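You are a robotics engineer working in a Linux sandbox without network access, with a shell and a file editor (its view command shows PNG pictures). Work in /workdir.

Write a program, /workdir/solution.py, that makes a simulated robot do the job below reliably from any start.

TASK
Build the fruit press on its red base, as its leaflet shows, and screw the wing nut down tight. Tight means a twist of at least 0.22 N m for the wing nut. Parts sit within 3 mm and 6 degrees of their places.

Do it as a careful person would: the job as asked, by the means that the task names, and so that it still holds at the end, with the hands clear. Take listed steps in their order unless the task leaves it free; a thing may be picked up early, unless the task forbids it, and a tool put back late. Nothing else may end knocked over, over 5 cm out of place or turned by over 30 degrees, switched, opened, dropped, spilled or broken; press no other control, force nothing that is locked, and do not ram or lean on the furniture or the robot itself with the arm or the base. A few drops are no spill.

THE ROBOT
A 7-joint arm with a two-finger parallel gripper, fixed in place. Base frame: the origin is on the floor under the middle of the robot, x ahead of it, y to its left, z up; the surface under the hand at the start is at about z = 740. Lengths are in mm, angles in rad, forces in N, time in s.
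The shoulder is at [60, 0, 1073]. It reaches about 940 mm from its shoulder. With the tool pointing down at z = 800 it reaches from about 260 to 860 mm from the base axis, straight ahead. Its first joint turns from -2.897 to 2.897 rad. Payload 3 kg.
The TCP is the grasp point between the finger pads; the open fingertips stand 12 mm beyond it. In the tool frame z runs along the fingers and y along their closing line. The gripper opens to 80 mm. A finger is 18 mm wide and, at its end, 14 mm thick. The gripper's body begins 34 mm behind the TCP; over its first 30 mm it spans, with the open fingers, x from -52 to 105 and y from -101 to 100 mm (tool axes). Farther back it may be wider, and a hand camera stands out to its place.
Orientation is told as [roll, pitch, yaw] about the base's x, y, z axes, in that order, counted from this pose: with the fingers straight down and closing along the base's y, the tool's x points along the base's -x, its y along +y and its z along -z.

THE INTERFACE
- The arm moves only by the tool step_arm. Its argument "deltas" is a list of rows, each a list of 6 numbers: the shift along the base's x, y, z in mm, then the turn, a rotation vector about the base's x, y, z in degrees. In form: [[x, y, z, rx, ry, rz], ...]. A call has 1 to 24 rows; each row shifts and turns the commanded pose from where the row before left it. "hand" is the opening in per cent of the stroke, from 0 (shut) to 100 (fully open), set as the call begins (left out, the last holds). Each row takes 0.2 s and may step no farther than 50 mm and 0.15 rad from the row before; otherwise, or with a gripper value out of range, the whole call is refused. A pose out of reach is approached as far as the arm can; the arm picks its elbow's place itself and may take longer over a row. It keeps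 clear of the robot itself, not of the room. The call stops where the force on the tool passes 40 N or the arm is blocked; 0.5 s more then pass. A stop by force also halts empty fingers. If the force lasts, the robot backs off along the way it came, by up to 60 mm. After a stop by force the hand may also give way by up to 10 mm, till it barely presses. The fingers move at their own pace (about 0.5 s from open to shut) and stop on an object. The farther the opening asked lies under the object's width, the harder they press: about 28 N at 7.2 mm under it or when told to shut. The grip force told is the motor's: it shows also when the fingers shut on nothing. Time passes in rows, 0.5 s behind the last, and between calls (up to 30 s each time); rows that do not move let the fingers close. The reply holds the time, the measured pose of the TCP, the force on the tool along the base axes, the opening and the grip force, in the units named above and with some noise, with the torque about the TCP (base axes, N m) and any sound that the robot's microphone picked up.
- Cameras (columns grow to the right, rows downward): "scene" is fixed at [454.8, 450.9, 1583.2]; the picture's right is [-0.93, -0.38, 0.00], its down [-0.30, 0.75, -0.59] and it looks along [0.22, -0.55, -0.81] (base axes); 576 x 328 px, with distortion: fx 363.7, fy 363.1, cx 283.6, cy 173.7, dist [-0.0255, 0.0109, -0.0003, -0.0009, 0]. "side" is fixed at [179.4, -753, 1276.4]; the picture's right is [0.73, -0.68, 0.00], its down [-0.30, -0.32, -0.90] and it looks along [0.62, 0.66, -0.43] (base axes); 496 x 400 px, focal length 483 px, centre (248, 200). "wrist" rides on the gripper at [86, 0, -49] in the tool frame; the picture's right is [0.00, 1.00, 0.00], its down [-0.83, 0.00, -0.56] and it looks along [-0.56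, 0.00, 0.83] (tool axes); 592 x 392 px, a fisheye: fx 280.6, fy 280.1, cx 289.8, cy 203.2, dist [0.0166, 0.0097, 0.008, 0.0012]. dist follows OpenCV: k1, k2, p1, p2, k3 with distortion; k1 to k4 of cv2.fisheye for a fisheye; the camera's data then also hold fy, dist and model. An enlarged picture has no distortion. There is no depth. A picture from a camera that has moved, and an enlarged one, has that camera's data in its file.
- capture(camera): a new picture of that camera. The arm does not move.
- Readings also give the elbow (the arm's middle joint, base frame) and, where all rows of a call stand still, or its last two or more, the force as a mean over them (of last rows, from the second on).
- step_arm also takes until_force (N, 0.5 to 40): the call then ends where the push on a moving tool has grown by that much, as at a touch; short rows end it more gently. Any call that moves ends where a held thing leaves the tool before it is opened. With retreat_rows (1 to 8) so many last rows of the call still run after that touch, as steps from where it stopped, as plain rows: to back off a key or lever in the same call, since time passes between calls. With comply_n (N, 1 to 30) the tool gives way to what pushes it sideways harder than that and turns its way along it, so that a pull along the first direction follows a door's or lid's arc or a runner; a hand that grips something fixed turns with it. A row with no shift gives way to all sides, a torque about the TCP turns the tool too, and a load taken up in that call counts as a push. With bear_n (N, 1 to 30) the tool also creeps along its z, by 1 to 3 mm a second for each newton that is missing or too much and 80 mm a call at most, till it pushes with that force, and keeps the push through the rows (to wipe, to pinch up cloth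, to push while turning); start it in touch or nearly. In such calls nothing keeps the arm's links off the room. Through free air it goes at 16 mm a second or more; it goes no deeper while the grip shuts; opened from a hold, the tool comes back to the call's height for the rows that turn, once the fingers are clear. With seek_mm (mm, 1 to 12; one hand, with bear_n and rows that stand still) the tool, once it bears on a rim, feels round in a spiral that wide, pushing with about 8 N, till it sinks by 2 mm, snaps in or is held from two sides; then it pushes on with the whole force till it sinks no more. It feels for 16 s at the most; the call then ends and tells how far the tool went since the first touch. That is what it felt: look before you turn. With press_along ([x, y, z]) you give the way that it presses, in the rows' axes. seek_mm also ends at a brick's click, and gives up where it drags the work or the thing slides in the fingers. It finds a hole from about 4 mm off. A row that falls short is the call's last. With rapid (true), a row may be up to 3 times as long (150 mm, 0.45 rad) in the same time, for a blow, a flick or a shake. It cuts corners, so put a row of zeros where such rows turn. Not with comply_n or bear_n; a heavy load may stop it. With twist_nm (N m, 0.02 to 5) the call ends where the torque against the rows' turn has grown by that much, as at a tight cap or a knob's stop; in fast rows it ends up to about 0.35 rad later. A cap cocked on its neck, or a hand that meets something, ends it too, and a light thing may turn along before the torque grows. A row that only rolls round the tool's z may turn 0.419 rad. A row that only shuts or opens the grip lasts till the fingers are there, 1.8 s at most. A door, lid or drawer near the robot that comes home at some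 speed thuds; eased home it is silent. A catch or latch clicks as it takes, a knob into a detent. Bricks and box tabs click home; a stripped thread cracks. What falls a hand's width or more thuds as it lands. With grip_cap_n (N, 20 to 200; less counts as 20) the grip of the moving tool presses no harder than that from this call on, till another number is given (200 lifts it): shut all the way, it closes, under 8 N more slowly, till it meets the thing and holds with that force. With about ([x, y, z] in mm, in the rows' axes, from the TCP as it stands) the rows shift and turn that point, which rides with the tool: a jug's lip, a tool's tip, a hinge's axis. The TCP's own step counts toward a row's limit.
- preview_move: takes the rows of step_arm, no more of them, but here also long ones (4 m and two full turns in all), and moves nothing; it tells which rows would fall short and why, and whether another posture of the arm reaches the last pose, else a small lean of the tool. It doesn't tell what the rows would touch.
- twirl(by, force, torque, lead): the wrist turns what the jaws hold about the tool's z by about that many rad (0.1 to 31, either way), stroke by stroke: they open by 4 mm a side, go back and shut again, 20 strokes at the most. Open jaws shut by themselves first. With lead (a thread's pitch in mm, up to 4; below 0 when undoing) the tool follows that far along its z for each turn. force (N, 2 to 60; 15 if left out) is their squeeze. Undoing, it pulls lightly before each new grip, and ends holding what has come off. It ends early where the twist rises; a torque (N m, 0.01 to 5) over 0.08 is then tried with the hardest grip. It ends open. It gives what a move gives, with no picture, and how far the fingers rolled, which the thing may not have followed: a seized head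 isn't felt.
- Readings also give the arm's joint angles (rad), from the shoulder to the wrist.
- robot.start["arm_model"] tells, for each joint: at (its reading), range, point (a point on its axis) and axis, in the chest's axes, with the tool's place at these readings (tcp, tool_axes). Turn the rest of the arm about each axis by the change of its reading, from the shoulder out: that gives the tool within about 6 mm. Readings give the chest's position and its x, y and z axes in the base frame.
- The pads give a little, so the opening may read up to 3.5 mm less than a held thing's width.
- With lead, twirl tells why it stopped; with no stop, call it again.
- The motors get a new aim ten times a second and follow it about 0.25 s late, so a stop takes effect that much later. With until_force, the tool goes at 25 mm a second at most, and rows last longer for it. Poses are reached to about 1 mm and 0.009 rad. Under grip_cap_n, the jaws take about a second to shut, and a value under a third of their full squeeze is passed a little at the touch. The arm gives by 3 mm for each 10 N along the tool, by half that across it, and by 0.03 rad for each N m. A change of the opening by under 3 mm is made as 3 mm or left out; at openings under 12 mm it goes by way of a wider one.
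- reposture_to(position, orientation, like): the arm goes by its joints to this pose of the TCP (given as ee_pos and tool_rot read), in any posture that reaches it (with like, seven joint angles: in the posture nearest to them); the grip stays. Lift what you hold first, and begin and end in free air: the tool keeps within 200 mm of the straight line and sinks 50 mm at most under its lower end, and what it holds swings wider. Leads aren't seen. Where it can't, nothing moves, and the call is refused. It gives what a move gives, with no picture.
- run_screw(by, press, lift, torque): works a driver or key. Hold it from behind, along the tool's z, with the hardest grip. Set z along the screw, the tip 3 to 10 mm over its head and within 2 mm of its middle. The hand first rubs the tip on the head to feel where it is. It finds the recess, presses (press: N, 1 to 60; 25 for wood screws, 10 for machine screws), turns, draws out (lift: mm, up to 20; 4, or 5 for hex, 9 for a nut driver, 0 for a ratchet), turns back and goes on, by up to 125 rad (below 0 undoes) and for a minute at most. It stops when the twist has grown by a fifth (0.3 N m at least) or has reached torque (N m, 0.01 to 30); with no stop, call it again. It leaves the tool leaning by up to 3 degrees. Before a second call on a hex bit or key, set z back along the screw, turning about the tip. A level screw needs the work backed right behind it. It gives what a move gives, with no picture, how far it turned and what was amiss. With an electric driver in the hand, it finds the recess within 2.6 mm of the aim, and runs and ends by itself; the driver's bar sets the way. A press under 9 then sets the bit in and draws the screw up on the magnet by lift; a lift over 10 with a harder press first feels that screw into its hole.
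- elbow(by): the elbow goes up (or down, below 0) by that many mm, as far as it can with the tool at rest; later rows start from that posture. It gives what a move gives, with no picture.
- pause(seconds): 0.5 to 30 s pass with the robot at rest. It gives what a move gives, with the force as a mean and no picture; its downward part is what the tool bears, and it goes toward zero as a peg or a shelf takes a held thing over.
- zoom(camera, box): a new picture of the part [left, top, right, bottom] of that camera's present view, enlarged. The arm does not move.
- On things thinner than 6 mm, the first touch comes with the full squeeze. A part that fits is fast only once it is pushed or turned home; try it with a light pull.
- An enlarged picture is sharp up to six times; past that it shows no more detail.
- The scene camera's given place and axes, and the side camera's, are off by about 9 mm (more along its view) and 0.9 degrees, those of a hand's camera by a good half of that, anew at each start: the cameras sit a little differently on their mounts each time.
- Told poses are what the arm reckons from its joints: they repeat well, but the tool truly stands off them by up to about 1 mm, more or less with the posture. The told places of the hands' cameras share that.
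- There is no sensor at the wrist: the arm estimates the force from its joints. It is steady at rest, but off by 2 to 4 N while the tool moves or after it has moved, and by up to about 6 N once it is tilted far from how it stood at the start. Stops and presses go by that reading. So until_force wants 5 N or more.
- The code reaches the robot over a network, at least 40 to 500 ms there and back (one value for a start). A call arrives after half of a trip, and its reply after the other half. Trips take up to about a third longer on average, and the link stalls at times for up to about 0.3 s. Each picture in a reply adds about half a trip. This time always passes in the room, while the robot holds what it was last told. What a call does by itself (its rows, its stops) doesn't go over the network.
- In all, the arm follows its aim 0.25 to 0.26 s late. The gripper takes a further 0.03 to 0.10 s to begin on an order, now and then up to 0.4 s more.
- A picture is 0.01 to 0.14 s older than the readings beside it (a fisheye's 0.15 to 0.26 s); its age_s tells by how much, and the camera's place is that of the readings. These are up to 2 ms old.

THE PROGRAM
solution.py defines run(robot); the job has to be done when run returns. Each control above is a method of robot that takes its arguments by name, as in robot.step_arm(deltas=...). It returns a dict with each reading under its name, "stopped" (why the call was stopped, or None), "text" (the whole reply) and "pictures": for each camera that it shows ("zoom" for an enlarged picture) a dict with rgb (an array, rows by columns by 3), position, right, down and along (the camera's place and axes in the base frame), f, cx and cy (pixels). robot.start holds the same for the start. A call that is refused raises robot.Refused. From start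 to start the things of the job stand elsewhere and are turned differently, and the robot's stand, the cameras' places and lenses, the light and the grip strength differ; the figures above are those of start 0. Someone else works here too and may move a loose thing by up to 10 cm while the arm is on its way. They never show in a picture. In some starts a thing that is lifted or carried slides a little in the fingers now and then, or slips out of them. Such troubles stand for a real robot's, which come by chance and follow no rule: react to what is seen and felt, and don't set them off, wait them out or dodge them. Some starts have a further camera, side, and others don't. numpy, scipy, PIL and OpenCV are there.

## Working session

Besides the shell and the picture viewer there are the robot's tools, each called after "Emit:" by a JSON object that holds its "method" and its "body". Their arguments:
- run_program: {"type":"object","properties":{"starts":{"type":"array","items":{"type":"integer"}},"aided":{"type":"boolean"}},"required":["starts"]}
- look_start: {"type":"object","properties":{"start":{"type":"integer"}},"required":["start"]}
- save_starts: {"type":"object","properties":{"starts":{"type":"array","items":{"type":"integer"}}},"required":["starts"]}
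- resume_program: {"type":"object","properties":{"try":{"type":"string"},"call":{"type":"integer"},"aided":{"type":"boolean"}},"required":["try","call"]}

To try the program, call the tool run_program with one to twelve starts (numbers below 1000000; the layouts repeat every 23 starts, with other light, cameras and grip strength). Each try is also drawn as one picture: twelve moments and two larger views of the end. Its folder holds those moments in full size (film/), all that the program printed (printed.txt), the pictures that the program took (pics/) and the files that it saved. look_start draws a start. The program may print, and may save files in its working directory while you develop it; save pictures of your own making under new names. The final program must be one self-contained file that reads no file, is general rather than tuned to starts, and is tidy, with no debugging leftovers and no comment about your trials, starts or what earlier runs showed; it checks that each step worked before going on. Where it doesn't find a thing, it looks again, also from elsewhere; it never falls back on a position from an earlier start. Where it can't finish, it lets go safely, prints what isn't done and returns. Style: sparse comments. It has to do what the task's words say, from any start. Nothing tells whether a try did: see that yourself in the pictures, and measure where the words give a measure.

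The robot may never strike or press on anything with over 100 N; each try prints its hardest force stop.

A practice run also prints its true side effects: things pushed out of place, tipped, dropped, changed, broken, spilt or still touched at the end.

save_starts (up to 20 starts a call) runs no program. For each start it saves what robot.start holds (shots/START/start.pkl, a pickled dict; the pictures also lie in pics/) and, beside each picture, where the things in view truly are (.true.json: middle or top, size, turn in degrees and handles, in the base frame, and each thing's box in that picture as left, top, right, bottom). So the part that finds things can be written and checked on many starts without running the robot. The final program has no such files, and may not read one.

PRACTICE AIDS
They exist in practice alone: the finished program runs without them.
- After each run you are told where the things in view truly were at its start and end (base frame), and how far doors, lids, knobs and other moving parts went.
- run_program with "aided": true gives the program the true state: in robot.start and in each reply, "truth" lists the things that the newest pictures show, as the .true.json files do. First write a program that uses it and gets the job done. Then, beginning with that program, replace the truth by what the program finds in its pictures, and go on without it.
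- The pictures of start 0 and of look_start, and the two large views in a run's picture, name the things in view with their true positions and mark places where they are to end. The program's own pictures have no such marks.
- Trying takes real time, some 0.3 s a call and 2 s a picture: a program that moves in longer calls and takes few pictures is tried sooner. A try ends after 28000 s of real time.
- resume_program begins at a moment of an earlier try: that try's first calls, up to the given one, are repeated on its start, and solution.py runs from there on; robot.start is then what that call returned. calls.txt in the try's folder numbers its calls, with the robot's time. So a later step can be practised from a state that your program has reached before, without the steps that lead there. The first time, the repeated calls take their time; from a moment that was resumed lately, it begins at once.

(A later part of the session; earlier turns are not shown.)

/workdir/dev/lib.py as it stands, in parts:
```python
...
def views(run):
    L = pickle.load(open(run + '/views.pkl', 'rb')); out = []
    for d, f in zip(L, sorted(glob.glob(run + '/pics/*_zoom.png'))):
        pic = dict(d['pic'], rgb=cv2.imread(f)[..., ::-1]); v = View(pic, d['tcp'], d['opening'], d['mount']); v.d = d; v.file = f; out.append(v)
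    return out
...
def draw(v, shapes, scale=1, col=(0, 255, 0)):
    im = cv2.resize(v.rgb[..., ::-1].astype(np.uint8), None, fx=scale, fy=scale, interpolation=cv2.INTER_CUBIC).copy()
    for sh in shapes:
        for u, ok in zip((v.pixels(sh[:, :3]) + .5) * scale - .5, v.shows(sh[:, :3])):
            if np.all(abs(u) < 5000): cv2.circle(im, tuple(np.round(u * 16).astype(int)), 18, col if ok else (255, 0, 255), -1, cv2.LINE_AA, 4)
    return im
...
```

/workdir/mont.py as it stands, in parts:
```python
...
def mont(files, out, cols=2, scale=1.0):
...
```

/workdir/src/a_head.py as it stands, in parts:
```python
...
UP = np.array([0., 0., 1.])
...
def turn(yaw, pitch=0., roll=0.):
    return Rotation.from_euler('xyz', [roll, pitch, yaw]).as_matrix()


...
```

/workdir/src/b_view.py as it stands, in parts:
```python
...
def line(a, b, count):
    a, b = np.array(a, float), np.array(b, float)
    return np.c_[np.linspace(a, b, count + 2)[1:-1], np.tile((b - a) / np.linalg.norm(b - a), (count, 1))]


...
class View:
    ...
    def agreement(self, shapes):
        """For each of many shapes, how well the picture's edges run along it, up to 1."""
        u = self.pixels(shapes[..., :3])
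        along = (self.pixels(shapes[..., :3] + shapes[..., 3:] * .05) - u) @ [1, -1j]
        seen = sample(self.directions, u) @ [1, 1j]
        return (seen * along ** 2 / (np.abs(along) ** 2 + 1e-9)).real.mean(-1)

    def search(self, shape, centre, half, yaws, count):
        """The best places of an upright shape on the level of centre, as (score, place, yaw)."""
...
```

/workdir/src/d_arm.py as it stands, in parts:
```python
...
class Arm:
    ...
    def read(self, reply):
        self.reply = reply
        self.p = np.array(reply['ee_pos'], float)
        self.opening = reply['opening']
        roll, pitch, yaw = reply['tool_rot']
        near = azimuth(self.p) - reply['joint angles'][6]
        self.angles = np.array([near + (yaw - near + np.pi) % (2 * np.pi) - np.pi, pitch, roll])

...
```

```bash
cd /workdir; ls runs/021_start1; grep -n -E "nut|stroke" runs/021_start1/log.txt | tail -70; echo; grep -n -E "nut|stroke" runs/021_start0/log.txt | tail -50; cat dev/lib.py
```

```text
calls.txt
film
film.png
log.txt
moves.txt
pics
printed.txt
solution.py
views.pkl
9:[14 83] stock [('hoop', [407.7, -98.5], 0.96), ('plate', [558.8, -307.8], 0.88), ('strainer', [379.7, -282.9], 0.92), ('block', [716.3, -211.5], 0.97), ('block', [656.0, -454.9], 0.96), ('collar', [519.0, -472.7], 0.98), ('nut', [422.1, 74.7], 0.77)]
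91:[63 648] grip wing nut -10.78 83.87 [422.13  74.75 756.58] [0.75 0.   0.  ] 41
93:[65 669] held wing nut [-0.43 -0.03  0.21] 0.1 deg 0.70
95:[66 684] nut 139.49524583298785 -0.006316399614730406 0.88
96:[66 684] stroke [ 610.2 -149.8  893.4] 3.14 [0.22, -0.01, -0.1] [-2.8, 2.1, 6.3] False
97:[67 702] nut 138.47137357553834 0.00014998688886652678 0.85
98:[67 702] stroke [ 609.7 -149.7  891.6] 3.14 [0.14, 0.12, 0.03] [-1.5, 1.9, -0.9] False
99:[68 720] nut 137.65387255550593 -0.7916085526237573 0.74
100:[68 720] stroke [ 609.8 -149.7  892.6] 3.15 [-0.08, -0.12, 0.04] [-2.8, 1.4, -1.3] False
101:[69 738] nut 136.3459474508429 -0.8349764486984763 0.64
102:[69 738] stroke [ 610.4 -149.3  890.4] 3.15 [-0.05, 0.17, 0.13] [-3.3, 2.3, -0.6] False
103:[70 754] nut 135.46072115753532 -0.37978367646798095 0.53
104:[70 754] stroke [ 610.5 -149.3  890.1] 2.84 [0.0, -0.11, 0.15] [-0.6, 3.8, -0.7] False
105:[71 771] nut 134.75371113655297 -1.2419207333870772 0.52
106:[71 771] stroke [ 610.5 -149.9  889.3] 1.91 [0.13, 0.0, -0.02] [-3.1, 2.2, 0.1] False
107:[72 787] nut 134.3645710691045 -0.030732703637354586 0.59
108:[72 787] stroke [ 610.8 -148.9  889.2] 3.1 [0.08, -0.15, -0.07] [0.1, 3.1, -1.1] False
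109:[73 806] nut 133.43412128608645 0.04494203623247173 0.6
110:[73 806] stroke [ 610.5 -149.2  888.2] 3.15 [0.07, 0.02, 0.07] [0.0, 3.0, -1.8] False
111:[74 825] nut 132.55633177385118 0.023224886495925468 0.53
112:[74 825] stroke [ 610.7 -148.8  887.3] 3.14 [0.37, -0.22, 0.12] [-2.3, 1.5, -1.4] False
113:[75 843] nut 131.69175113056735 0.026420914318252997 0.6
114:[75 843] stroke [ 610.6 -148.7  886. ] 3.14 [0.0, -0.19, 0.0] [-2.5, 5.3, -0.7] False
115:[76 861] nut 130.49392297076463 0.0055114959719582135 0.49
116:[76 861] stroke [ 610.6 -148.7  884.6] 3.14 [0.24, -0.25, 0.08] [-1.1, 3.9, 0.0] False
117:[77 886] nut 130.21793400728086 -0.002619761212646843 0.47
118:[77 886] stroke [ 610.6 -148.6  884.5] 3.13 [0.06, -0.14, 0.08] [0.9, 4.6, -0.9] False
119:[78 911] nut 128.90923767670915 0.3999316179552732 0.47
120:[78 911] stroke [ 611.1 -150.7  884.6] 3.12 [0.11, 0.07, 0.41] [2.7, 3.1, -0.5] False
121:[79 936] nut 128.6649203124266 -1.10470658351853 0.55
122:[79 936] stroke [ 608.7 -151.   883.3] 0.02 [0.43, 0.35, -0.06] [-4.9, 2.6, 1.7] True
123:[80 949] nut 128.71505858396756 -0.797951107947332 0.66
124:[80 949] stroke [ 610.3 -149.7  884.9] 1.26 [0.13, 0.09, -0.14] [-0.4, 0.9, -0.2] True
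125:[81 966] nut 128.94114889420393 -0.7975016252922581 0.58
126:[81 966] stroke [ 610.1 -150.2  884.8] 0.04 [0.3, 0.41, 0.01] [1.6, 3.3, 1.3] True
127:[82 978] nut 128.752254071763 -0.03516148782059647 0.64
128:[82 978] stroke [ 609.9 -150.3  883.6] 0.0 [-0.02, 0.1, -0.19] [-1.6, 3.4, 1.5] True
129:[83 989] nut 128.79047792034999 -1.5834881564619514 0.53
130:[83 989] stroke [ 610.4 -150.4  884.7] 0.75 [-0.02, -0.02, -0.07] [2.2, -1.1, -2.0] True
131:[84 1006] nut 128.96842219343853 0.7036913314785922 0.53
132:[84 1006] stroke [ 610.3 -150.1  884.4] 0.18 [0.09, -0.09, 0.15] [2.0, -1.5, -1.0] True
133:[85 1018] nut 129.00392913086262 0.02034497426997728 0.6
134:[85 1018] stroke [ 610.5 -149.9  884.9] 0.6 [-0.02, 0.1, -0.34] [0.9, -2.3, -1.2] True
135:[86 1031] nut 128.83894223176446 -1.1640728256108717 0.52
136:[86 1031] stroke [ 610.1 -150.   884. ] 0.02 [-0.56, -0.32, -0.21] [-0.8, 1.3, -1.1] True
137:[87 1044] nut 128.55469259333915 1.1825965144088397 0.67
138:[87 1044] stroke [ 610.2 -150.2  884.2] 0.03 [-0.05, -0.06, -0.19] [0.5, -1.9, -1.5] True
139:[88 1057] nut 129.25102459356037 -0.017823365697728688 0.55
140:[88 1057] stroke [ 610.4 -150.   885. ] 0.03 [-0.18, -0.19, 0.02] [-0.4, 2.1, -1.1] True
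141:[89 1068] nut 129.24493106214754 0.7123841271744737 0.58
142:[89 1068] stroke [ 610.5 -149.9  885. ] 0.72 [0.34, 0.14, 0.38] [0.9, -0.1, -0.9] True

9:[14 78] stock [('hoop', [622.3, -2.8], 0.97), ('plate', [857.0, -177.1], 0.94), ('strainer', [650.1, -192.3], 0.93), ('block', [657.0, -311.7], 0.97), ('block', [689.7, -455.4], 0.96), ('collar', [796.1, -442.4], 0.95), ('nut', [661.9, 236.8], 0.7)]
70:[51 452] stock [('plate', [806.1, -250.2], 0.95), ('hoop', [622.3, -2.8], 0.97), ('block', [657.0, -311.7], 0.97), ('block', [689.7, -455.4], 0.96), ('collar', [796.1, -442.4], 0.95), ('nut', [661.9, 236.8], 0.7)]
96:[66 621] grip wing nut -10.9 58.58 [661.9  236.8  756.48] [0.63 0.   0.  ] 41
98:[68 639] held wing nut [-0.12  0.1   0.34] 0.7 deg 0.86
100:[69 653] nut 139.55151580369272 -0.005518166191632923 0.86
101:[69 653] stroke [759.8 -99.8 894.2] 3.14 [-0.01, 0.07, 0.03] [-1.3, -0.8, 6.3] False
102:[70 670] nut 138.63128624353647 0.0008160395761883932 0.82
103:[70 670] stroke [760.  -99.8 891.6] 3.14 [0.04, 0.07, -0.01] [1.6, -0.4, -2.1] False
104:[71 689] nut 137.95582025649492 0.008760683640199912 0.89
105:[71 689] stroke [759.5 -99.7 892.3] 3.15 [0.05, 0.04, 0.0] [-4.5, -0.1, 1.3] False
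106:[72 707] nut 136.9934882210655 -0.01939365201907209 0.82
107:[72 707] stroke [759.4 -99.8 891.4] 3.15 [0.18, 0.1, 0.05] [-3.6, 0.7, 1.6] False
108:[73 724] nut 136.11727871197968 0.0013114508803235558 0.81
109:[73 724] stroke [759.7 -99.7 890.8] 3.14 [0.13, -0.08, -0.04] [0.5, -1.4, -0.3] False
110:[74 741] nut 135.36418981095937 -0.012289955774714673 0.71
111:[74 741] stroke [759.9 -99.8 889.3] 3.14 [0.23, 0.0, 0.13] [0.3, -0.9, 0.7] False
112:[75 758] nut 134.03066316716547 0.012064909596916223 0.77
113:[75 758] stroke [760.2 -99.8 888.4] 3.14 [-0.07, 0.13, 0.02] [2.5, 0.0, 0.3] False
114:[76 775] nut 133.22361562581375 0.002289828092037205 0.71
115:[76 775] stroke [759.6 -99.5 887.8] 3.14 [0.02, 0.03, 0.04] [-0.9, 2.2, 1.0] False
116:[77 792] nut 132.4589649675072 -0.02031616045015691 0.81
117:[77 792] stroke [759.5 -99.7 887.3] 3.14 [0.21, -0.09, -0.14] [-2.5, 1.6, 1.3] False
118:[78 809] nut 131.6913258288696 0.014289030693710209 0.68
119:[78 809] stroke [759.7 -99.6 886.1] 3.14 [-0.27, -0.17, -0.05] [-1.4, 0.2, 5.1] False
120:[79 826] nut 130.56420378599228 -0.007217012238213111 0.73
121:[79 826] stroke [759.9 -99.9 885.5] 3.14 [0.04, 0.19, 0.06] [-2.7, 2.6, -0.3] False
122:[80 848] nut 129.94188504211058 0.012062394579748614 0.71
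123:[80 848] stroke [760.  -99.7 884.4] 3.14 [-0.08, -0.04, -0.17] [1.8, -0.8, 1.9] False
124:[81 871] nut 128.96389459059833 0.00680667377703556 0.68
125:[81 871] stroke [759.7 -99.5 884.1] 0.5 [0.24, -0.11, -0.21] [0.6, -2.3, 1.2] True
126:[82 886] nut 128.78030686861212 -0.4137723855145352 0.6
127:[82 886] stroke [ 760.  -100.   884.2] 0.3 [-0.1, -0.03, -0.19] [1.0, -2.2, 0.6] True
128:[83 898] nut 128.91267145077381 -0.7685220547042682 0.53
129:[83 898] stroke [759.8 -99.9 884.1] 0.0 [-0.05, 0.39, 0.09] [-2.6, 1.0, 4.1] True
130:[84 910] nut 129.1311989517867 0.01754594890706196 0.63
131:[84 910] stroke [760.  -99.6 883.9] -0.0 [0.45, 0.58, -0.11] [2.5, 0.1, 0.3] True
132:[85 920] nut 129.15357160582664 0.7873965934566045 0.63
133:[85 920] stroke [760.  -99.9 884.5] 0.11 [-0.12, 0.32, -0.09] [1.9, -2.3, 0.5] True
134:[86 931] nut 129.1393723838812 -0.7824536028219315 0.58
135:[86 931] stroke [ 759.8 -100.1  884.6] 0.01 [0.7, 0.26, -0.46] [1.8, -4.3, 0.9] True
136:[87 943] nut 129.1189594107086 -1.1775103428540439 0.59
import glob, pickle, json, sys, time
for _n in sorted(glob.glob('/workdir/src/[a-y]_*.py')): exec(compile(open(_n).read(), _n, 'exec'))
np.set_printoptions(precision=2, suppress=True, linewidth=220)
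sys.path.append('/workdir'); from mont import mont
def views(run):
    L = pickle.load(open(run + '/views.pkl', 'rb')); out = []
    for d, f in zip(L, sorted(glob.glob(run + '/pics/*_zoom.png'))):
        pic = dict(d['pic'], rgb=cv2.imread(f)[..., ::-1]); v = View(pic, d['tcp'], d['opening'], d['mount']); v.d = d; v.file = f; out.append(v)
    return out
def truth(s):
    out = []
    for f in glob.glob('/workdir/shots/%d/pics/*.true.json' % s):
        for t in json.load(open(f))['things']:
            if not any(t['centre'] == o['centre'] for o in out): out.append(t)
    return out
def draw(v, shapes, scale=1, col=(0, 255, 0)):
    im = cv2.resize(v.rgb[..., ::-1].astype(np.uint8), None, fx=scale, fy=scale, interpolation=cv2.INTER_CUBIC).copy()
    for sh in shapes:
        for u, ok in zip((v.pixels(sh[:, :3]) + .5) * scale - .5, v.shows(sh[:, :3])):
            if np.all(abs(u) < 5000): cv2.circle(im, tuple(np.round(u * 16).astype(int)), 18, col if ok else (255, 0, 255), -1, cv2.LINE_AA, 4)
    return im
def dbg(*a): print(*a)
M1 = np.array([-2.85,-0.53,2.92,0.32,0.15,0.22])
def old(png, opening=80, mount=M1):
    d = json.load(open(png[:-4] + '.json')); d['rgb'] = cv2.imread(png)[..., ::-1]
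    told = Rotation.from_matrix(np.array([d[k] for k in ('right', 'down', 'along')]).T).as_matrix()
    tcp = np.array(d['position']) - told @ CAMERA_AXES.T @ CAMERA_AT
    return View(d, tcp, opening, np.r_[CAMERA_AXES @ mount[:3], mount[3:]] if CAMFRAME else mount)
CAMFRAME = True
```

```bash
cd /workdir; awk '$1>900 && $1<990' runs/021_start1/moves.txt | cut -c1-330; echo; cat runs/021_start1/printed.txt; tail -5 runs/021_start1/calls.txt | cut -c1-300
```

```text
902.2 24 [   0.2    0.4   -0.6    0.    -0.  -135. ] {'twist_nm': 0.45} -> [ 609.8 -148.6  884.9] [-1.08  0.    0.  ] F [-5.1, 6.0, -1.6] [0.03, -0.04, 0.05] op 24.6 elb [277.2, 121.1, 1285.0] 
904.7 8 [  0.1   0.1  -0.2  -0.   -0.  -45. ] {'twist_nm': 0.45} -> [ 610.6 -148.6  884.5] [-1.86  0.    0.  ] F [0.6, 5.2, -0.9] [-0.08, -0.06, 0.15] op 24.6 elb [283.1, 147.2, 1260.1] 
906.2 3 [0. 0. 0. 0. 0. 0.] {} -> [ 610.6 -148.6  884.5] [-1.86  0.    0.  ] F [0.9, 4.6, -0.9] [0.06, -0.14, 0.08] op 24.6 elb [284.1, 146.9, 1259.9] 
908.4 2 [0. 0. 0. 0. 0. 0.] {'hand': 90.0} -> [ 610.8 -148.5  884.6] [-1.86  0.    0.  ] F [1.1, -0.5, -0.9] [0.03, -0.03, 0.12] op 72.4 elb [284.1, 146.9, 1259.9] 
909.5 1 [-0.1 -0.8 34.2  0.   0.   0. ] {} -> [ 609.6 -152.   920.4] [-1.86 -0.    0.  ] F [0.4, 0.4, -2.6] [0.1, -0.07, 0.09] op 72.4 elb [271.1, 145.1, 1276.0] 
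910.6 1 [0. 0. 0. 0. 0. 0.] {} -> [ 609.7 -152.2  920.1] [-1.86 -0.   -0.  ] F [0.6, -0.2, -2.6] [0.14, -0.05, 0.09] op 72.4 elb [271.0, 145.1, 1275.0] 
917.0 24 [  0.3   0.7   0.7   0.    0.  187.3] {} -> [ 609.7 -152.5  920.5] [1.41 0.   0.  ] F [0.7, 0.7, -2.4] [0.09, 0.02, 0.04] op 72.4 elb [239.0, 34.0, 1344.2] 
918.4 2 [ 0.   0.1  0.1 -0.   0.  15.6] {} -> [ 610.  -152.2  920.2] [1.69 0.   0.  ] F [0.1, 0.6, -1.1] [0.01, 0.12, 0.03] op 72.4 elb [236.9, 26.0, 1346.1] 
919.5 1 [  0.1   0.4 -35.6   0.   -0.   -0.1] {} -> [ 609.8 -151.8  884.3] [ 1.68 -0.01 -0.  ] F [0.1, 1.1, -1.1] [-0.08, -0.02, 0.17] op 72.4 elb [256.9, 33.0, 1330.9] 
921.2 2 [0. 0. 0. 0. 0. 0.] {'hand': 0.0} -> [ 610.5 -151.9  884.4] [ 1.68 -0.   -0.  ] F [1.9, 0.9, 0.2] [-0.13, -0.04, 0.06] op 25.6 elb [258.1, 34.1, 1330.9] 
927.3 24 [   0.1    0.5   -0.6    0.     0.  -135. ] {'twist_nm': 0.45} -> [ 609.7 -149.5  883.7] [-0.67  0.    0.  ] F [-2.3, 4.1, -0.4] [0.14, 0.05, 0.46] op 24.6 elb [275.0, 111.0, 1292.1] 
930.2 8 [  0.    0.2  -0.2   0.   -0.  -45. ] {'twist_nm': 0.45} -> [ 611.2 -150.8  884.6] [-1.44  0.    0.  ] F [3.0, 1.5, -1.2] [0.09, -0.05, 0.42] op 25.8 elb [281.9, 136.8, 1269.1] 
931.7 3 [0. 0. 0. 0. 0. 0.] {} -> [ 611.1 -150.7  884.6] [-1.44 -0.    0.  ] F [2.7, 3.1, -0.5] [0.11, 0.07, 0.41] op 25.6 elb [281.9, 136.8, 1269.1] 
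933.4 2 [0. 0. 0. 0. 0. 0.] {'hand': 90.0} -> [ 610.  -151.8  884.8] [-1.46 -0.    0.  ] F [0.4, 0.1, -0.6] [0.03, -0.18, -0.11] op 72.2 elb [281.9, 138.0, 1269.0] 
934.5 1 [-0.1  0.5 33.5  0.   0.   0. ] {} -> [ 610.2 -151.1  918.3] [-1.46 -0.    0.  ] F [0.8, 0.2, -1.4] [0.05, -0.11, 0.04] op 72.2 elb [268.0, 136.2, 1283.9] 
935.6 1 [0. 0. 0. 0. 0. 0.] {} -> [ 610.2 -151.5  918.3] [-1.46 -0.    0.  ] F [-0.6, 0.9, -0.8] [0.01, -0.19, 0.04] op 72.2 elb [268.9, 136.1, 1284.2] 
940.2 15 [  0.1   0.4   0.4  -0.    0.1 116.6] {} -> [ 610.3 -151.1  918.7] [ 0.57  0.   -0.  ] F [0.2, 0.7, -2.5] [-0.06, -0.08, -0.06] op 72.2 elb [247.0, 62.0, 1333.9] 
941.3 1 [  0.    0.2 -34.1   0.   -0.    0. ] {} -> [ 610.  -151.4  883.6] [ 0.57  0.   -0.  ] F [0.5, 0.7, -1.1] [0.05, 0.19, 0.02] op 72.2 elb [265.9, 68.1, 1318.1] 
942.9 2 [0. 0. 0. 0. 0. 0.] {'hand': 0.0} -> [ 609.5 -150.2  883.7] [ 0.58  0.   -0.  ] F [-2.0, 3.7, -1.5] [-0.41, -0.27, -0.14] op 58.4 elb [264.9, 67.1, 1317.8] 
944.1 24 [   0.2    0.2   -0.5    0.    -0.  -134.5] {'twist_nm': 0.45} -> [ 608.7 -151.1  883.4] [0.55 0.   0.  ] F [-4.7, 3.5, 2.4] [0.45, 0.26, -0.3] op 58.2 elb [264.9, 67.1, 1317.8] ['stopped in row 2: the torque grew by the amount asked; the commanded pose is now the measu']
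945.6 3 [0. 0. 0. 0. 0. 0.] {} -> [ 608.7 -151.   883.3] [0.56 0.   0.  ] F [-4.9, 2.6, 1.7] [0.43, 0.35, -0.06] op 58.4 elb [265.0, 66.1, 1318.1] 
947.1 2 [0. 0. 0. 0. 0. 0.] {'hand': 90.0} -> [ 609.6 -150.3  883.4] [0.57 0.   0.  ] F [0.0, -1.1, -0.7] [0.26, -0.1, -0.01] op 72.4 elb [265.0, 66.1, 1318.1] 
948.2 1 [ 1.6  0.8 34.1  0.   0.   0. ] {} -> [ 610.7 -149.2  916.9] [0.57 0.   0.  ] F [1.4, 0.4, -1.5] [0.04, 0.04, -0.04] op 72.4 elb [248.0, 61.0, 1333.0] 
949.4 1 [0. 0. 0. 0. 0. 0.] {} -> [ 610.7 -150.2  916.7] [0.57 0.   0.  ] F [1.3, 0.1, -0.5] [0.06, 0.06, -0.03] op 72.4 elb [248.0, 61.0, 1333.0] 
954.4 17 [ -0.1  -0.1  -0.6   0.   -0.1 134.8] {} -> [ 611.  -150.1  917.7] [2.92 0.01 0.  ] F [0.8, 0.8, -0.9] [0.16, 0.08, -0.01] op 72.4 elb [232.0, 4.0, 1350.9] 
955.7 1 [ -0.1  -0.  -32.6   0.    0.1  -0.1] {} -> [ 610.9 -149.6  884.9] [ 2.92 -0.   -0.  ] F [0.1, 0.5, -0.7] [0.06, -0.03, 0.07] op 72.4 elb [250.9, 10.0, 1338.1] 
957.4 2 [0. 0. 0. 0. 0. 0.] {'hand': 0.0} -> [ 610.8 -150.2  885. ] [ 2.92 -0.   -0.  ] F [-0.2, -2.1, -0.8] [0.18, -0.06, 0.26] op 25.2 elb [250.9, 10.0, 1338.1] 
961.2 24 [  -0.1   -0.1   -0.8   -0.     0.  -135.1] {'twist_nm': 0.45} -> [ 610.3 -149.8  885. ] [ 1.65 -0.01  0.  ] F [0.0, -1.5, -0.7] [0.26, 0.05, -0.03] op 24.8 elb [258.0, 39.8, 1329.9] ['stopped in row 15: the torque grew by the amount asked; the commanded pose is now the meas']
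962.7 3 [0. 0. 0. 0. 0. 0.] {} -> [ 610.3 -149.7  884.9] [ 1.66 -0.01  0.  ] F [-0.4, 0.9, -0.2] [0.13, 0.09, -0.14] op 24.8 elb [258.1, 39.0, 1330.1] 
964.2 2 [0. 0. 0. 0. 0. 0.] {'hand': 90.0} -> [ 610.4 -149.8  884.9] [ 1.67 -0.    0.  ] F [-0.1, -0.3, -0.8] [0.15, 0.01, 0.1] op 72.2 elb [258.1, 39.0, 1330.1] 
965.3 1 [ 0.1 -0.4 32.5  0.   0.   0. ] {} -> [ 610.3 -149.8  917.6] [ 1.67 -0.   -0.  ] F [0.2, -0.6, -2.4] [0.05, -0.05, 0.03] op 72.2 elb [239.9, 33.0, 1343.9] 
966.4 1 [0. 0. 0. 0. 0. 0.] {} -> [ 610.3 -149.9  917.2] [ 1.67 -0.    0.  ] F [0.2, -0.7, -2.3] [0.06, -0.03, 0.03] op 72.2 elb [239.9, 33.1, 1342.9] 
969.2 6 [  0.1  -0.1  -0.2  -0.2   0.1 -45.3] {} -> [ 611.1 -150.3  916.9] [ 0.87 -0.    0.  ] F [0.8, 2.3, 0.9] [-0.23, 0.12, 0.06] op 72.2 elb [248.1, 58.0, 1334.1] 
970.3 1 [ -0.1   0.  -32.6  -0.   -0.   -0. ] {} -> [ 610.2 -151.   884.8] [ 0.87 -0.    0.  ] F [-1.4, 1.3, -0.7] [0.04, -0.14, 0.09] op 72.2 elb [264.2, 60.1, 1321.0] 
971.9 2 [0. 0. 0. 0. 0. 0.] {'hand': 0.0} -> [ 610.  -150.4  884.9] [ 0.88 -0.    0.  ] F [1.4, -0.7, -1.0] [0.54, 0.33, 0.18] op 58.4 elb [262.9, 61.0, 1321.1] 
973.2 24 [   0.1    0.2   -0.8   -0.     0.  -134.6] {'twist_nm': 0.45} -> [ 610.2 -150.1  884.9] [ 0.83 -0.    0.  ] F [0.4, 3.2, 0.4] [-0.47, -0.55, -0.32] op 58.6 elb [262.9, 61.0, 1321.1] ['stopped in row 2: the torque grew by the amount asked; the commanded pose is now the measu']
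974.7 3 [0. 0. 0. 0. 0. 0.] {} -> [ 610.1 -150.2  884.8] [ 0.83 -0.    0.  ] F [1.6, 3.3, 1.3] [0.3, 0.41, 0.01] op 58.6 elb [263.0, 60.0, 1320.9] 
976.2 2 [0. 0. 0. 0. 0. 0.] {'hand': 90.0} -> [ 610.1 -150.2  884.8] [ 0.84 -0.    0.  ] F [0.3, 0.3, 0.5] [0.11, -0.05, 0.07] op 71.6 elb [263.0, 60.0, 1320.9] 
977.3 1 [ 0.3 -0.  32.9  0.   0.   0. ] {} -> [ 610.3 -150.4  917.6] [ 0.84 -0.   -0.  ] F [0.2, -0.6, -2.3] [-0.01, -0.09, -0.22] op 71.6 elb [245.0, 55.0, 1336.0] 
978.4 1 [0. 0. 0. 0. 0. 0.] {} -> [ 610.2 -150.6  917.1] [ 0.84 -0.    0.  ] F [-0.1, 0.0, -2.2] [-0.07, -0.11, -0.22] op 71.6 elb [246.1, 55.0, 1336.1] 
980.2 1 [ 0.1  0.1 -0.5 -0.1  0.1 -1.8] {} -> [ 610.2 -150.6  917.2] [ 0.81 -0.    0.  ] F [-1.4, -0.3, -2.7] [-0.01, -0.29, -0.26] op 71.6 elb [246.1, 55.0, 1336.1] 
981.3 1 [  0.    0.1 -32.8  -0.    0.   -0.1] {} -> [ 610.2 -150.3  883.6] [ 0.81 -0.    0.  ] F [0.2, 1.6, -0.4] [-0.08, -0.07, 0.12] op 71.6 elb [264.0, 62.0, 1320.0] 
982.9 2 [0. 0. 0. 0. 0. 0.] {'hand': 0.0} -> [ 609.9 -150.3  883.7] [ 0.81 -0.    0.  ] F [0.3, 0.5, -0.2] [-0.45, -0.55, 0.05] op 58.6 elb [264.0, 62.0, 1320.0] 
984.0 24 [   0.1    0.1   -0.5   -0.     0.  -136.1] {'twist_nm': 0.45} -> [ 609.9 -150.3  883.8] [ 0.79 -0.    0.  ] F [1.7, 1.9, -1.7] [-0.43, -0.49, -0.42] op 58.4 elb [263.9, 61.8, 1320.9] ['stopped in row 2: the torque grew by the amount asked; the commanded pose is now the measu']
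985.6 3 [0. 0. 0. 0. 0. 0.] {} -> [ 609.9 -150.3  883.6] [ 0.8 -0.   0. ] F [-1.6, 3.4, 1.5] [-0.02, 0.1, -0.19] op 58.4 elb [264.1, 60.9, 1321.0] 
987.1 2 [0. 0. 0. 0. 0. 0.] {'hand': 90.0} -> [ 609.9 -150.3  883.6] [ 0.8 -0.   0. ] F [-0.4, 0.2, 0.1] [0.06, -0.2, 0.03] op 71.6 elb [264.1, 60.9, 1321.0] 
988.2 1 [ 0.5  0.2 33.8  0.   0.   0. ] {} -> [ 610.3 -149.8  917.4] [ 0.8 -0.   0. ] F [0.0, 0.9, -1.6] [0.11, -0.1, 0.04] op 71.6 elb [246.0, 56.1, 1336.1] 
989.3 1 [0. 0. 0. 0. 0. 0.] {} -> [ 610.4 -150.2  917.4] [ 0.8 -0.   0. ] F [0.5, 0.4, -1.7] [0.14, -0.05, 0.01] op 71.6 elb [246.0, 56.1, 1336.1] 

Stopped: the wing nut does not come tight. Not done: tighten the wing nut
666 1073.8 s step_arm
667 1077.3 s step_arm
668 1078.8 s step_arm
669 1080.3 s step_arm
670 1081.8 s step_arm
```

```bash
cd /workdir; cat > dev/t10.py <<'E'
exec(open('/workdir/dev/lib.py').read())
V = views('runs/021_start1')
ims = [draw(V[i], [], 1) for i in (66, 68, 70, 71, 76, 78, 79, 83)]
print([v.shape for v in ims])
mont(ims, 'pics/m1.png', 4, 1)
E
python3 dev/t10.py
```

```text
[(592, 592, 3), (592, 592, 3), (592, 592, 3), (592, 592, 3), (592, 592, 3), (592, 592, 3), (592, 592, 3), (592, 592, 3)]
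```

View /workdir/pics/m1.png

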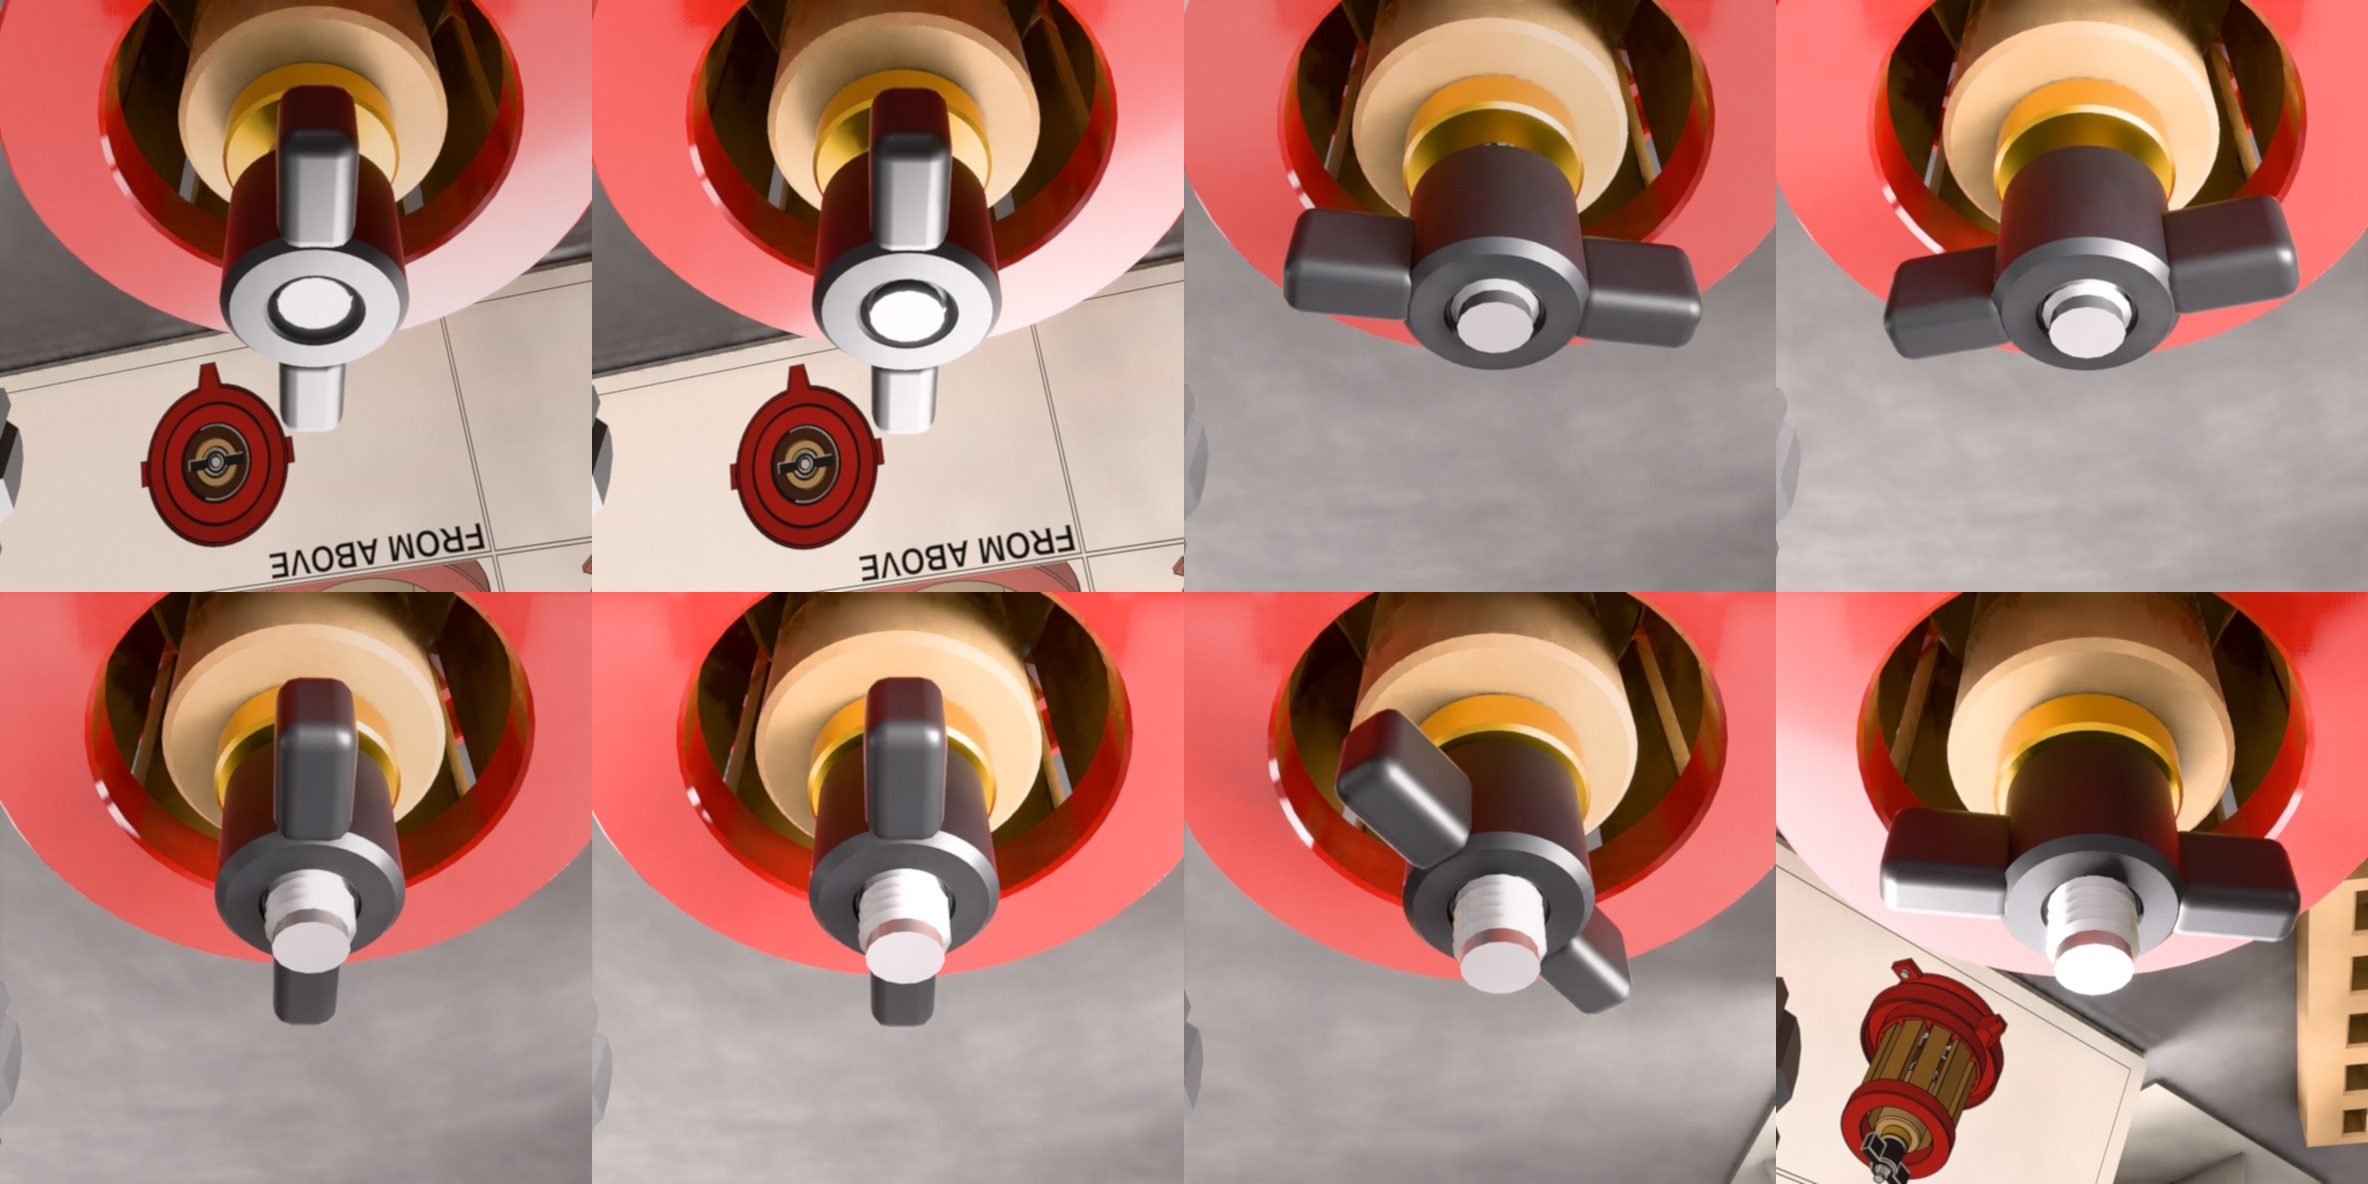

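```bash
cd /workdir; for r in runs/019_start0 runs/020_start0 runs/020_start1 runs/021_start0 runs/021_start1 runs/021_start2; do echo == $r; grep -B4 -A1 "left the tool" $r/moves.txt | cut -c1-60,60-260 | sed 's/elb \[[^]]*\]//' ; grep held $r/log.txt | awk '{print}' | python3 -c "
import sys,re
for l in sys.stdin:
    m=re.search(r'held .*\[(.*)\] (\S+) deg',l); v=[float(x) for x in m.group(1).split()]
    if max(map(abs,v))>1.5 or abs(float(m.group(2)))>2: print('   slide',l.strip())
"; done
```

```text
== runs/019_start0
96.1 5 [  0.    0.  -22.1   0.    0.    0. ] {'until_force': 7.0} -> [ 651.5 -192.2  757.1] [-0.06  0.   -0.  ] F [1.8, -0.5, 1.6] [-0.03, 0.03, 0.22] op 38.6  
97.5 2 [0. 0. 0. 0. 0. 0.] {'hand': 0.0} -> [ 651.4 -192.2  757. ] [-0.06  0.   -0.  ] F [1.7, -0.2, 1.6] [-0.04, 0.02, 0.2] op 21.5  
98.5 1 [0. 0. 3. 0. 0. 0.] {} -> [ 651.  -192.2  759.6] [-0.06  0.   -0.  ] F [1.7, 0.7, 0.5] [-0.14, 0.1, 0.14] op 21.5  
100.0 3 [ 0.  0. 40.  0.  0.  0.] {} -> [ 651.3 -191.8  799.7] [-0.06  0.   -0.  ] F [1.1, -1.3, 0.1] [0.29, -0.01, 0.0] op 21.5  
101.4 3 [  0.    0.  129.3   0.    0.    0. ] {} -> [ 650.8 -191.9  929. ] [-0.06 -0.   -0.01] F [1.5, -0.4, 0.4] [0.01, 0.14, 0.0] op 0.0  ['heard: thud', 'stopped in row 3: the held thing left the tool; the commanded pose is now the
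102.4 1 [ 0.  0. 19.  0.  0.  0.] {} -> [ 651.  -192.1  947.4] [-0.06  0.   -0.  ] F [0.7, -0.7, 1.3] [-0.03, 0.05, 0.06] op 0.0  
== runs/020_start0
222.5 1 [-0.8  0.   0.5  0.   0.   0. ] {} -> [812.9 156.5 844.7] [-0.05  0.01  0.  ] F [2.1, -0.9, 0.5] [0.07, 0.11, 0.04] op 26.4  
223.5 1 [ 0.2 -0.4  0.2  0.   0.   0. ] {} -> [813.  155.3 845.7] [-0.05  0.01  0.  ] F [2.1, -0.5, 0.5] [0.0, 0.16, 0.16] op 26.4  
225.5 6 [  0.    0.  -17.7   0.    0.    0. ] {'until_force': 7.0} -> [813.  156.3 827.5] [-0.05  0.01  0.  ] F [1.7, 0.5, 0.7] [0.0, 0.0, 0.13] op 26.4  
226.9 2 [0. 0. 0. 0. 0. 0.] {'hand': 0.0} -> [813.2 155.8 827.6] [-0.05  0.01  0.  ] F [1.7, 0.2, 0.5] [0.03, -0.03, 0.14] op 21.5  
228.7 4 [ 0.  0. 24.  0.  0.  0.] {} -> [813.  155.6 851.5] [-0.05  0.01  0.  ] F [0.5, 0.2, 0.2] [0.03, -0.23, -0.04] op 0.0  ['stopped in row 4: the held thing left the tool; the commanded pose is now the measured one']
229.9 2 [ 0.   0.  77.8  0.   0.   0. ] {} -> [812.5 155.9 929. ] [-0.05  0.01  0.  ] F [1.4, 0.3, 1.3] [0.05, 0.16, -0.1] op 0.0  
== runs/020_start1
== runs/021_start0
   slide [27 207] held stave [ 0.8  -0.48 -1.94] -0.6 deg 0.93
   slide [36 300] held stave [-0.12  0.1  -1.73] -0.1 deg 1.00
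   slide [48 428] held stave [-0.11 -0.04 -1.94] -0.7 deg 0.99
   slide [53 478] held pressing plate [ 2.57 -0.13 -0.56] 1.0 deg 0.89
   slide [56 511] held top hoop [-0.92 -0.2  -1.63] -0.0 deg 0.82
== runs/021_start1
== runs/021_start2
135.1 2 [0. 0. 0. 0. 0. 0.] {'hand': 0.0} -> [752.5 101.2 828.3] [-0.15  0.    0.  ] F [0.6, 0.3, 1.9] [0.04, -0.05, -0.01] op 21.3  
136.5 4 [ 0.  0. 24.  0.  0.  0.] {} -> [751.7 100.3 852.8] [-0.15  0.    0.  ] F [0.1, 0.0, -0.2] [0.05, -0.01, -0.15] op 21.3  
137.4 2 [ 0.   0.  77.3  0.   0.   0. ] {} -> [752.1 101.3 929.2] [-0.15  0.    0.  ] F [-0.1, 1.2, 0.7] [-0.05, -0.21, -0.04] op 21.3  
138.4 2 [-0.2  0.3 77.   0.   0.1 -0. ] {} -> [ 751.8  101.1 1006.6] [-0.15  0.    0.  ] F [-0.3, 0.8, 1.0] [-0.06, -0.17, -0.13] op 21.3  
140.0 13 [ -27.7 -157.5    0.    -0.2    0.1  -99.4] {} -> [ 740.1   33.3 1006.2] [-0.91  0.    0.  ] F [-0.3, 1.4, 2.0] [-0.03, -0.11, 0.02] op 0.0  ['heard: thud', 'stopped in row 6: the held thing left the tool; the commanded pose i
141.0 2 [-0.2  0.2 41.6  8.4  6.7  0. ] {'hand': 100.0} -> [ 739.7   33.5 1047.4] [-0.91  0.19  0.  ] F [-1.2, 1.8, -0.1] [0.1, -0.12, 0.01] op 80.1  Traceback (most recent call last):
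  File "<string>", line 4, in <module>
    m=re.search(r'held .*\[(.*)\] (\S+) deg',l); v=[float(x) for x in m.group(1).split()]
                                                                      ^^^^^^^
AttributeError: 'NoneType' object has no attribute 'group'
Traceback (most recent call last):
  File "<string>", line 4, in <module>
    m=re.search(r'held .*\[(.*)\] (\S+) deg',l); v=[float(x) for x in m.group(1).split()]
                                                                      ^^^^^^^
AttributeError: 'NoneType' object has no attribute 'group'
Traceback (most recent call last):
  File "<string>", line 4, in <module>
    m=re.search(r'held .*\[(.*)\] (\S+) deg',l); v=[float(x) for x in m.group(1).split()]
                                                                      ^^^^^^^
AttributeError: 'NoneType' object has no attribute 'group'
Traceback (most recent call last):
  File "<string>", line 4, in <module>
    m=re.search(r'held .*\[(.*)\] (\S+) deg',l); v=[float(x) for x in m.group(1).split()]
                                                                      ^^^^^^^
AttributeError: 'NoneType' object has no attribute 'group'
```

```bash
cd /workdir; cat > dev/t10.py <<'E'
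exec(open('/workdir/dev/lib.py').read())
def box(half, counts):
    rows = []
    for k, a, b in product(range(3), (-1, 1), (-1, 1)):
        corner = np.roll([0, a, b], k)
        end = np.roll([1, 0, 0], k) * half
        edge = line(corner * half - end, corner * half + end, counts[k])
        rows.append(np.c_[edge, np.tile(corner / 2 ** .5, (counts[k], 1))])
    return np.vstack(rows)
B = box(np.array([7.5, 3.6, 5.]), (5, 2, 3))
W = np.vstack([B + np.r_[20.3*s, 0, 15.6, np.zeros(6)] for s in (-1, 1)])
W = W[np.abs(W[:, 0]) > 13]
def pl(shape, p, R): return np.c_[shape[:, :3] @ R.T + p, shape[:, 3:6] @ R.T, shape[:, 6:] @ R.T]
def facing(sh, eye):
    v = eye - sh[:, :3]; v -= (v * sh[:, 3:6]).sum(1)[:, None] * sh[:, 3:6]
    return (v * sh[:, 6:]).sum(1) / np.linalg.norm(v, axis=1)
for run, base, idx in (('runs/021_start1', None, range(66, 90)), ('runs/021_start0', None, range(69, 88))):
    V = views(run)
    import re
    L = open(run + '/log.txt').read()
    b = np.array([float(x) for x in re.search(r'calibrated \[(.*?)\]', L).group(1).split()])
    ims = []
    for i in idx:
        v = V[i]
        h = float(re.search(r'\[%d \d+\] nut (\S+)' % i, L).group(1))
        foot = b[:3] + UP * h
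        yaws = v.d['angles'][0] + np.arange(-1.57, 1.57, .04)
        sc = []
        for y in yaws:
            sh = pl(W, foot, turn(y)); f = facing(sh, v.eye)
            sc.append(v.agreement(sh[None, abs(f) < .707, :6])[0])
        sc = np.array(sc); k = sc.argmax(); d = np.abs((yaws - yaws[k] + np.pi/2) % np.pi - np.pi/2)
        print(i, round(yaws[k] - v.d['angles'][0], 2), round(sc[k], 2), round(sc[d > .3].max(), 2))
        sh = pl(W, foot, turn(yaws[k])); ims.append(draw(v, [sh[abs(facing(sh, v.eye)) < .707]]))
    mont(ims, 'pics/m_%s.png' % run[-1], 8, .5)
E
python3 dev/t10.py
```

```text
66 -0.01 0.7 0.22
67 0.03 0.64 0.18
68 0.03 0.58 0.2
69 0.63 0.46 0.22
70 1.47 0.53 0.24
71 -1.41 0.55 0.28
72 -0.01 0.6 0.14
73 0.03 0.67 0.19
74 0.03 0.58 0.2
75 0.03 0.68 0.21
76 0.03 0.52 0.14
77 0.03 0.53 0.12
78 0.03 0.48 0.13
79 0.67 0.31 0.26
80 -1.37 0.42 0.25
81 0.59 0.46 0.24
82 1.39 0.52 0.2
83 1.51 0.53 0.22
84 0.63 0.45 0.18
85 0.07 0.5 0.16
86 0.63 0.43 0.18
87 -1.41 0.51 0.16
88 0.59 0.39 0.19
89 0.63 0.43 0.16
69 0.03 0.64 0.17
70 0.03 0.59 0.2
71 0.03 0.65 0.16
72 -0.01 0.74 0.2
73 -0.01 0.72 0.17
74 -0.01 0.73 0.18
75 -0.01 0.67 0.2
76 -0.01 0.62 0.21
77 -0.01 0.71 0.25
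78 0.03 0.68 0.17
79 -0.01 0.59 0.14
80 0.03 0.62 0.15
81 -0.01 0.54 0.16
82 -0.01 0.39 0.16
83 0.59 0.49 0.15
84 1.39 0.53 0.21
85 1.35 0.52 0.22
86 0.59 0.49 0.14
87 1.35 0.49 0.26
```

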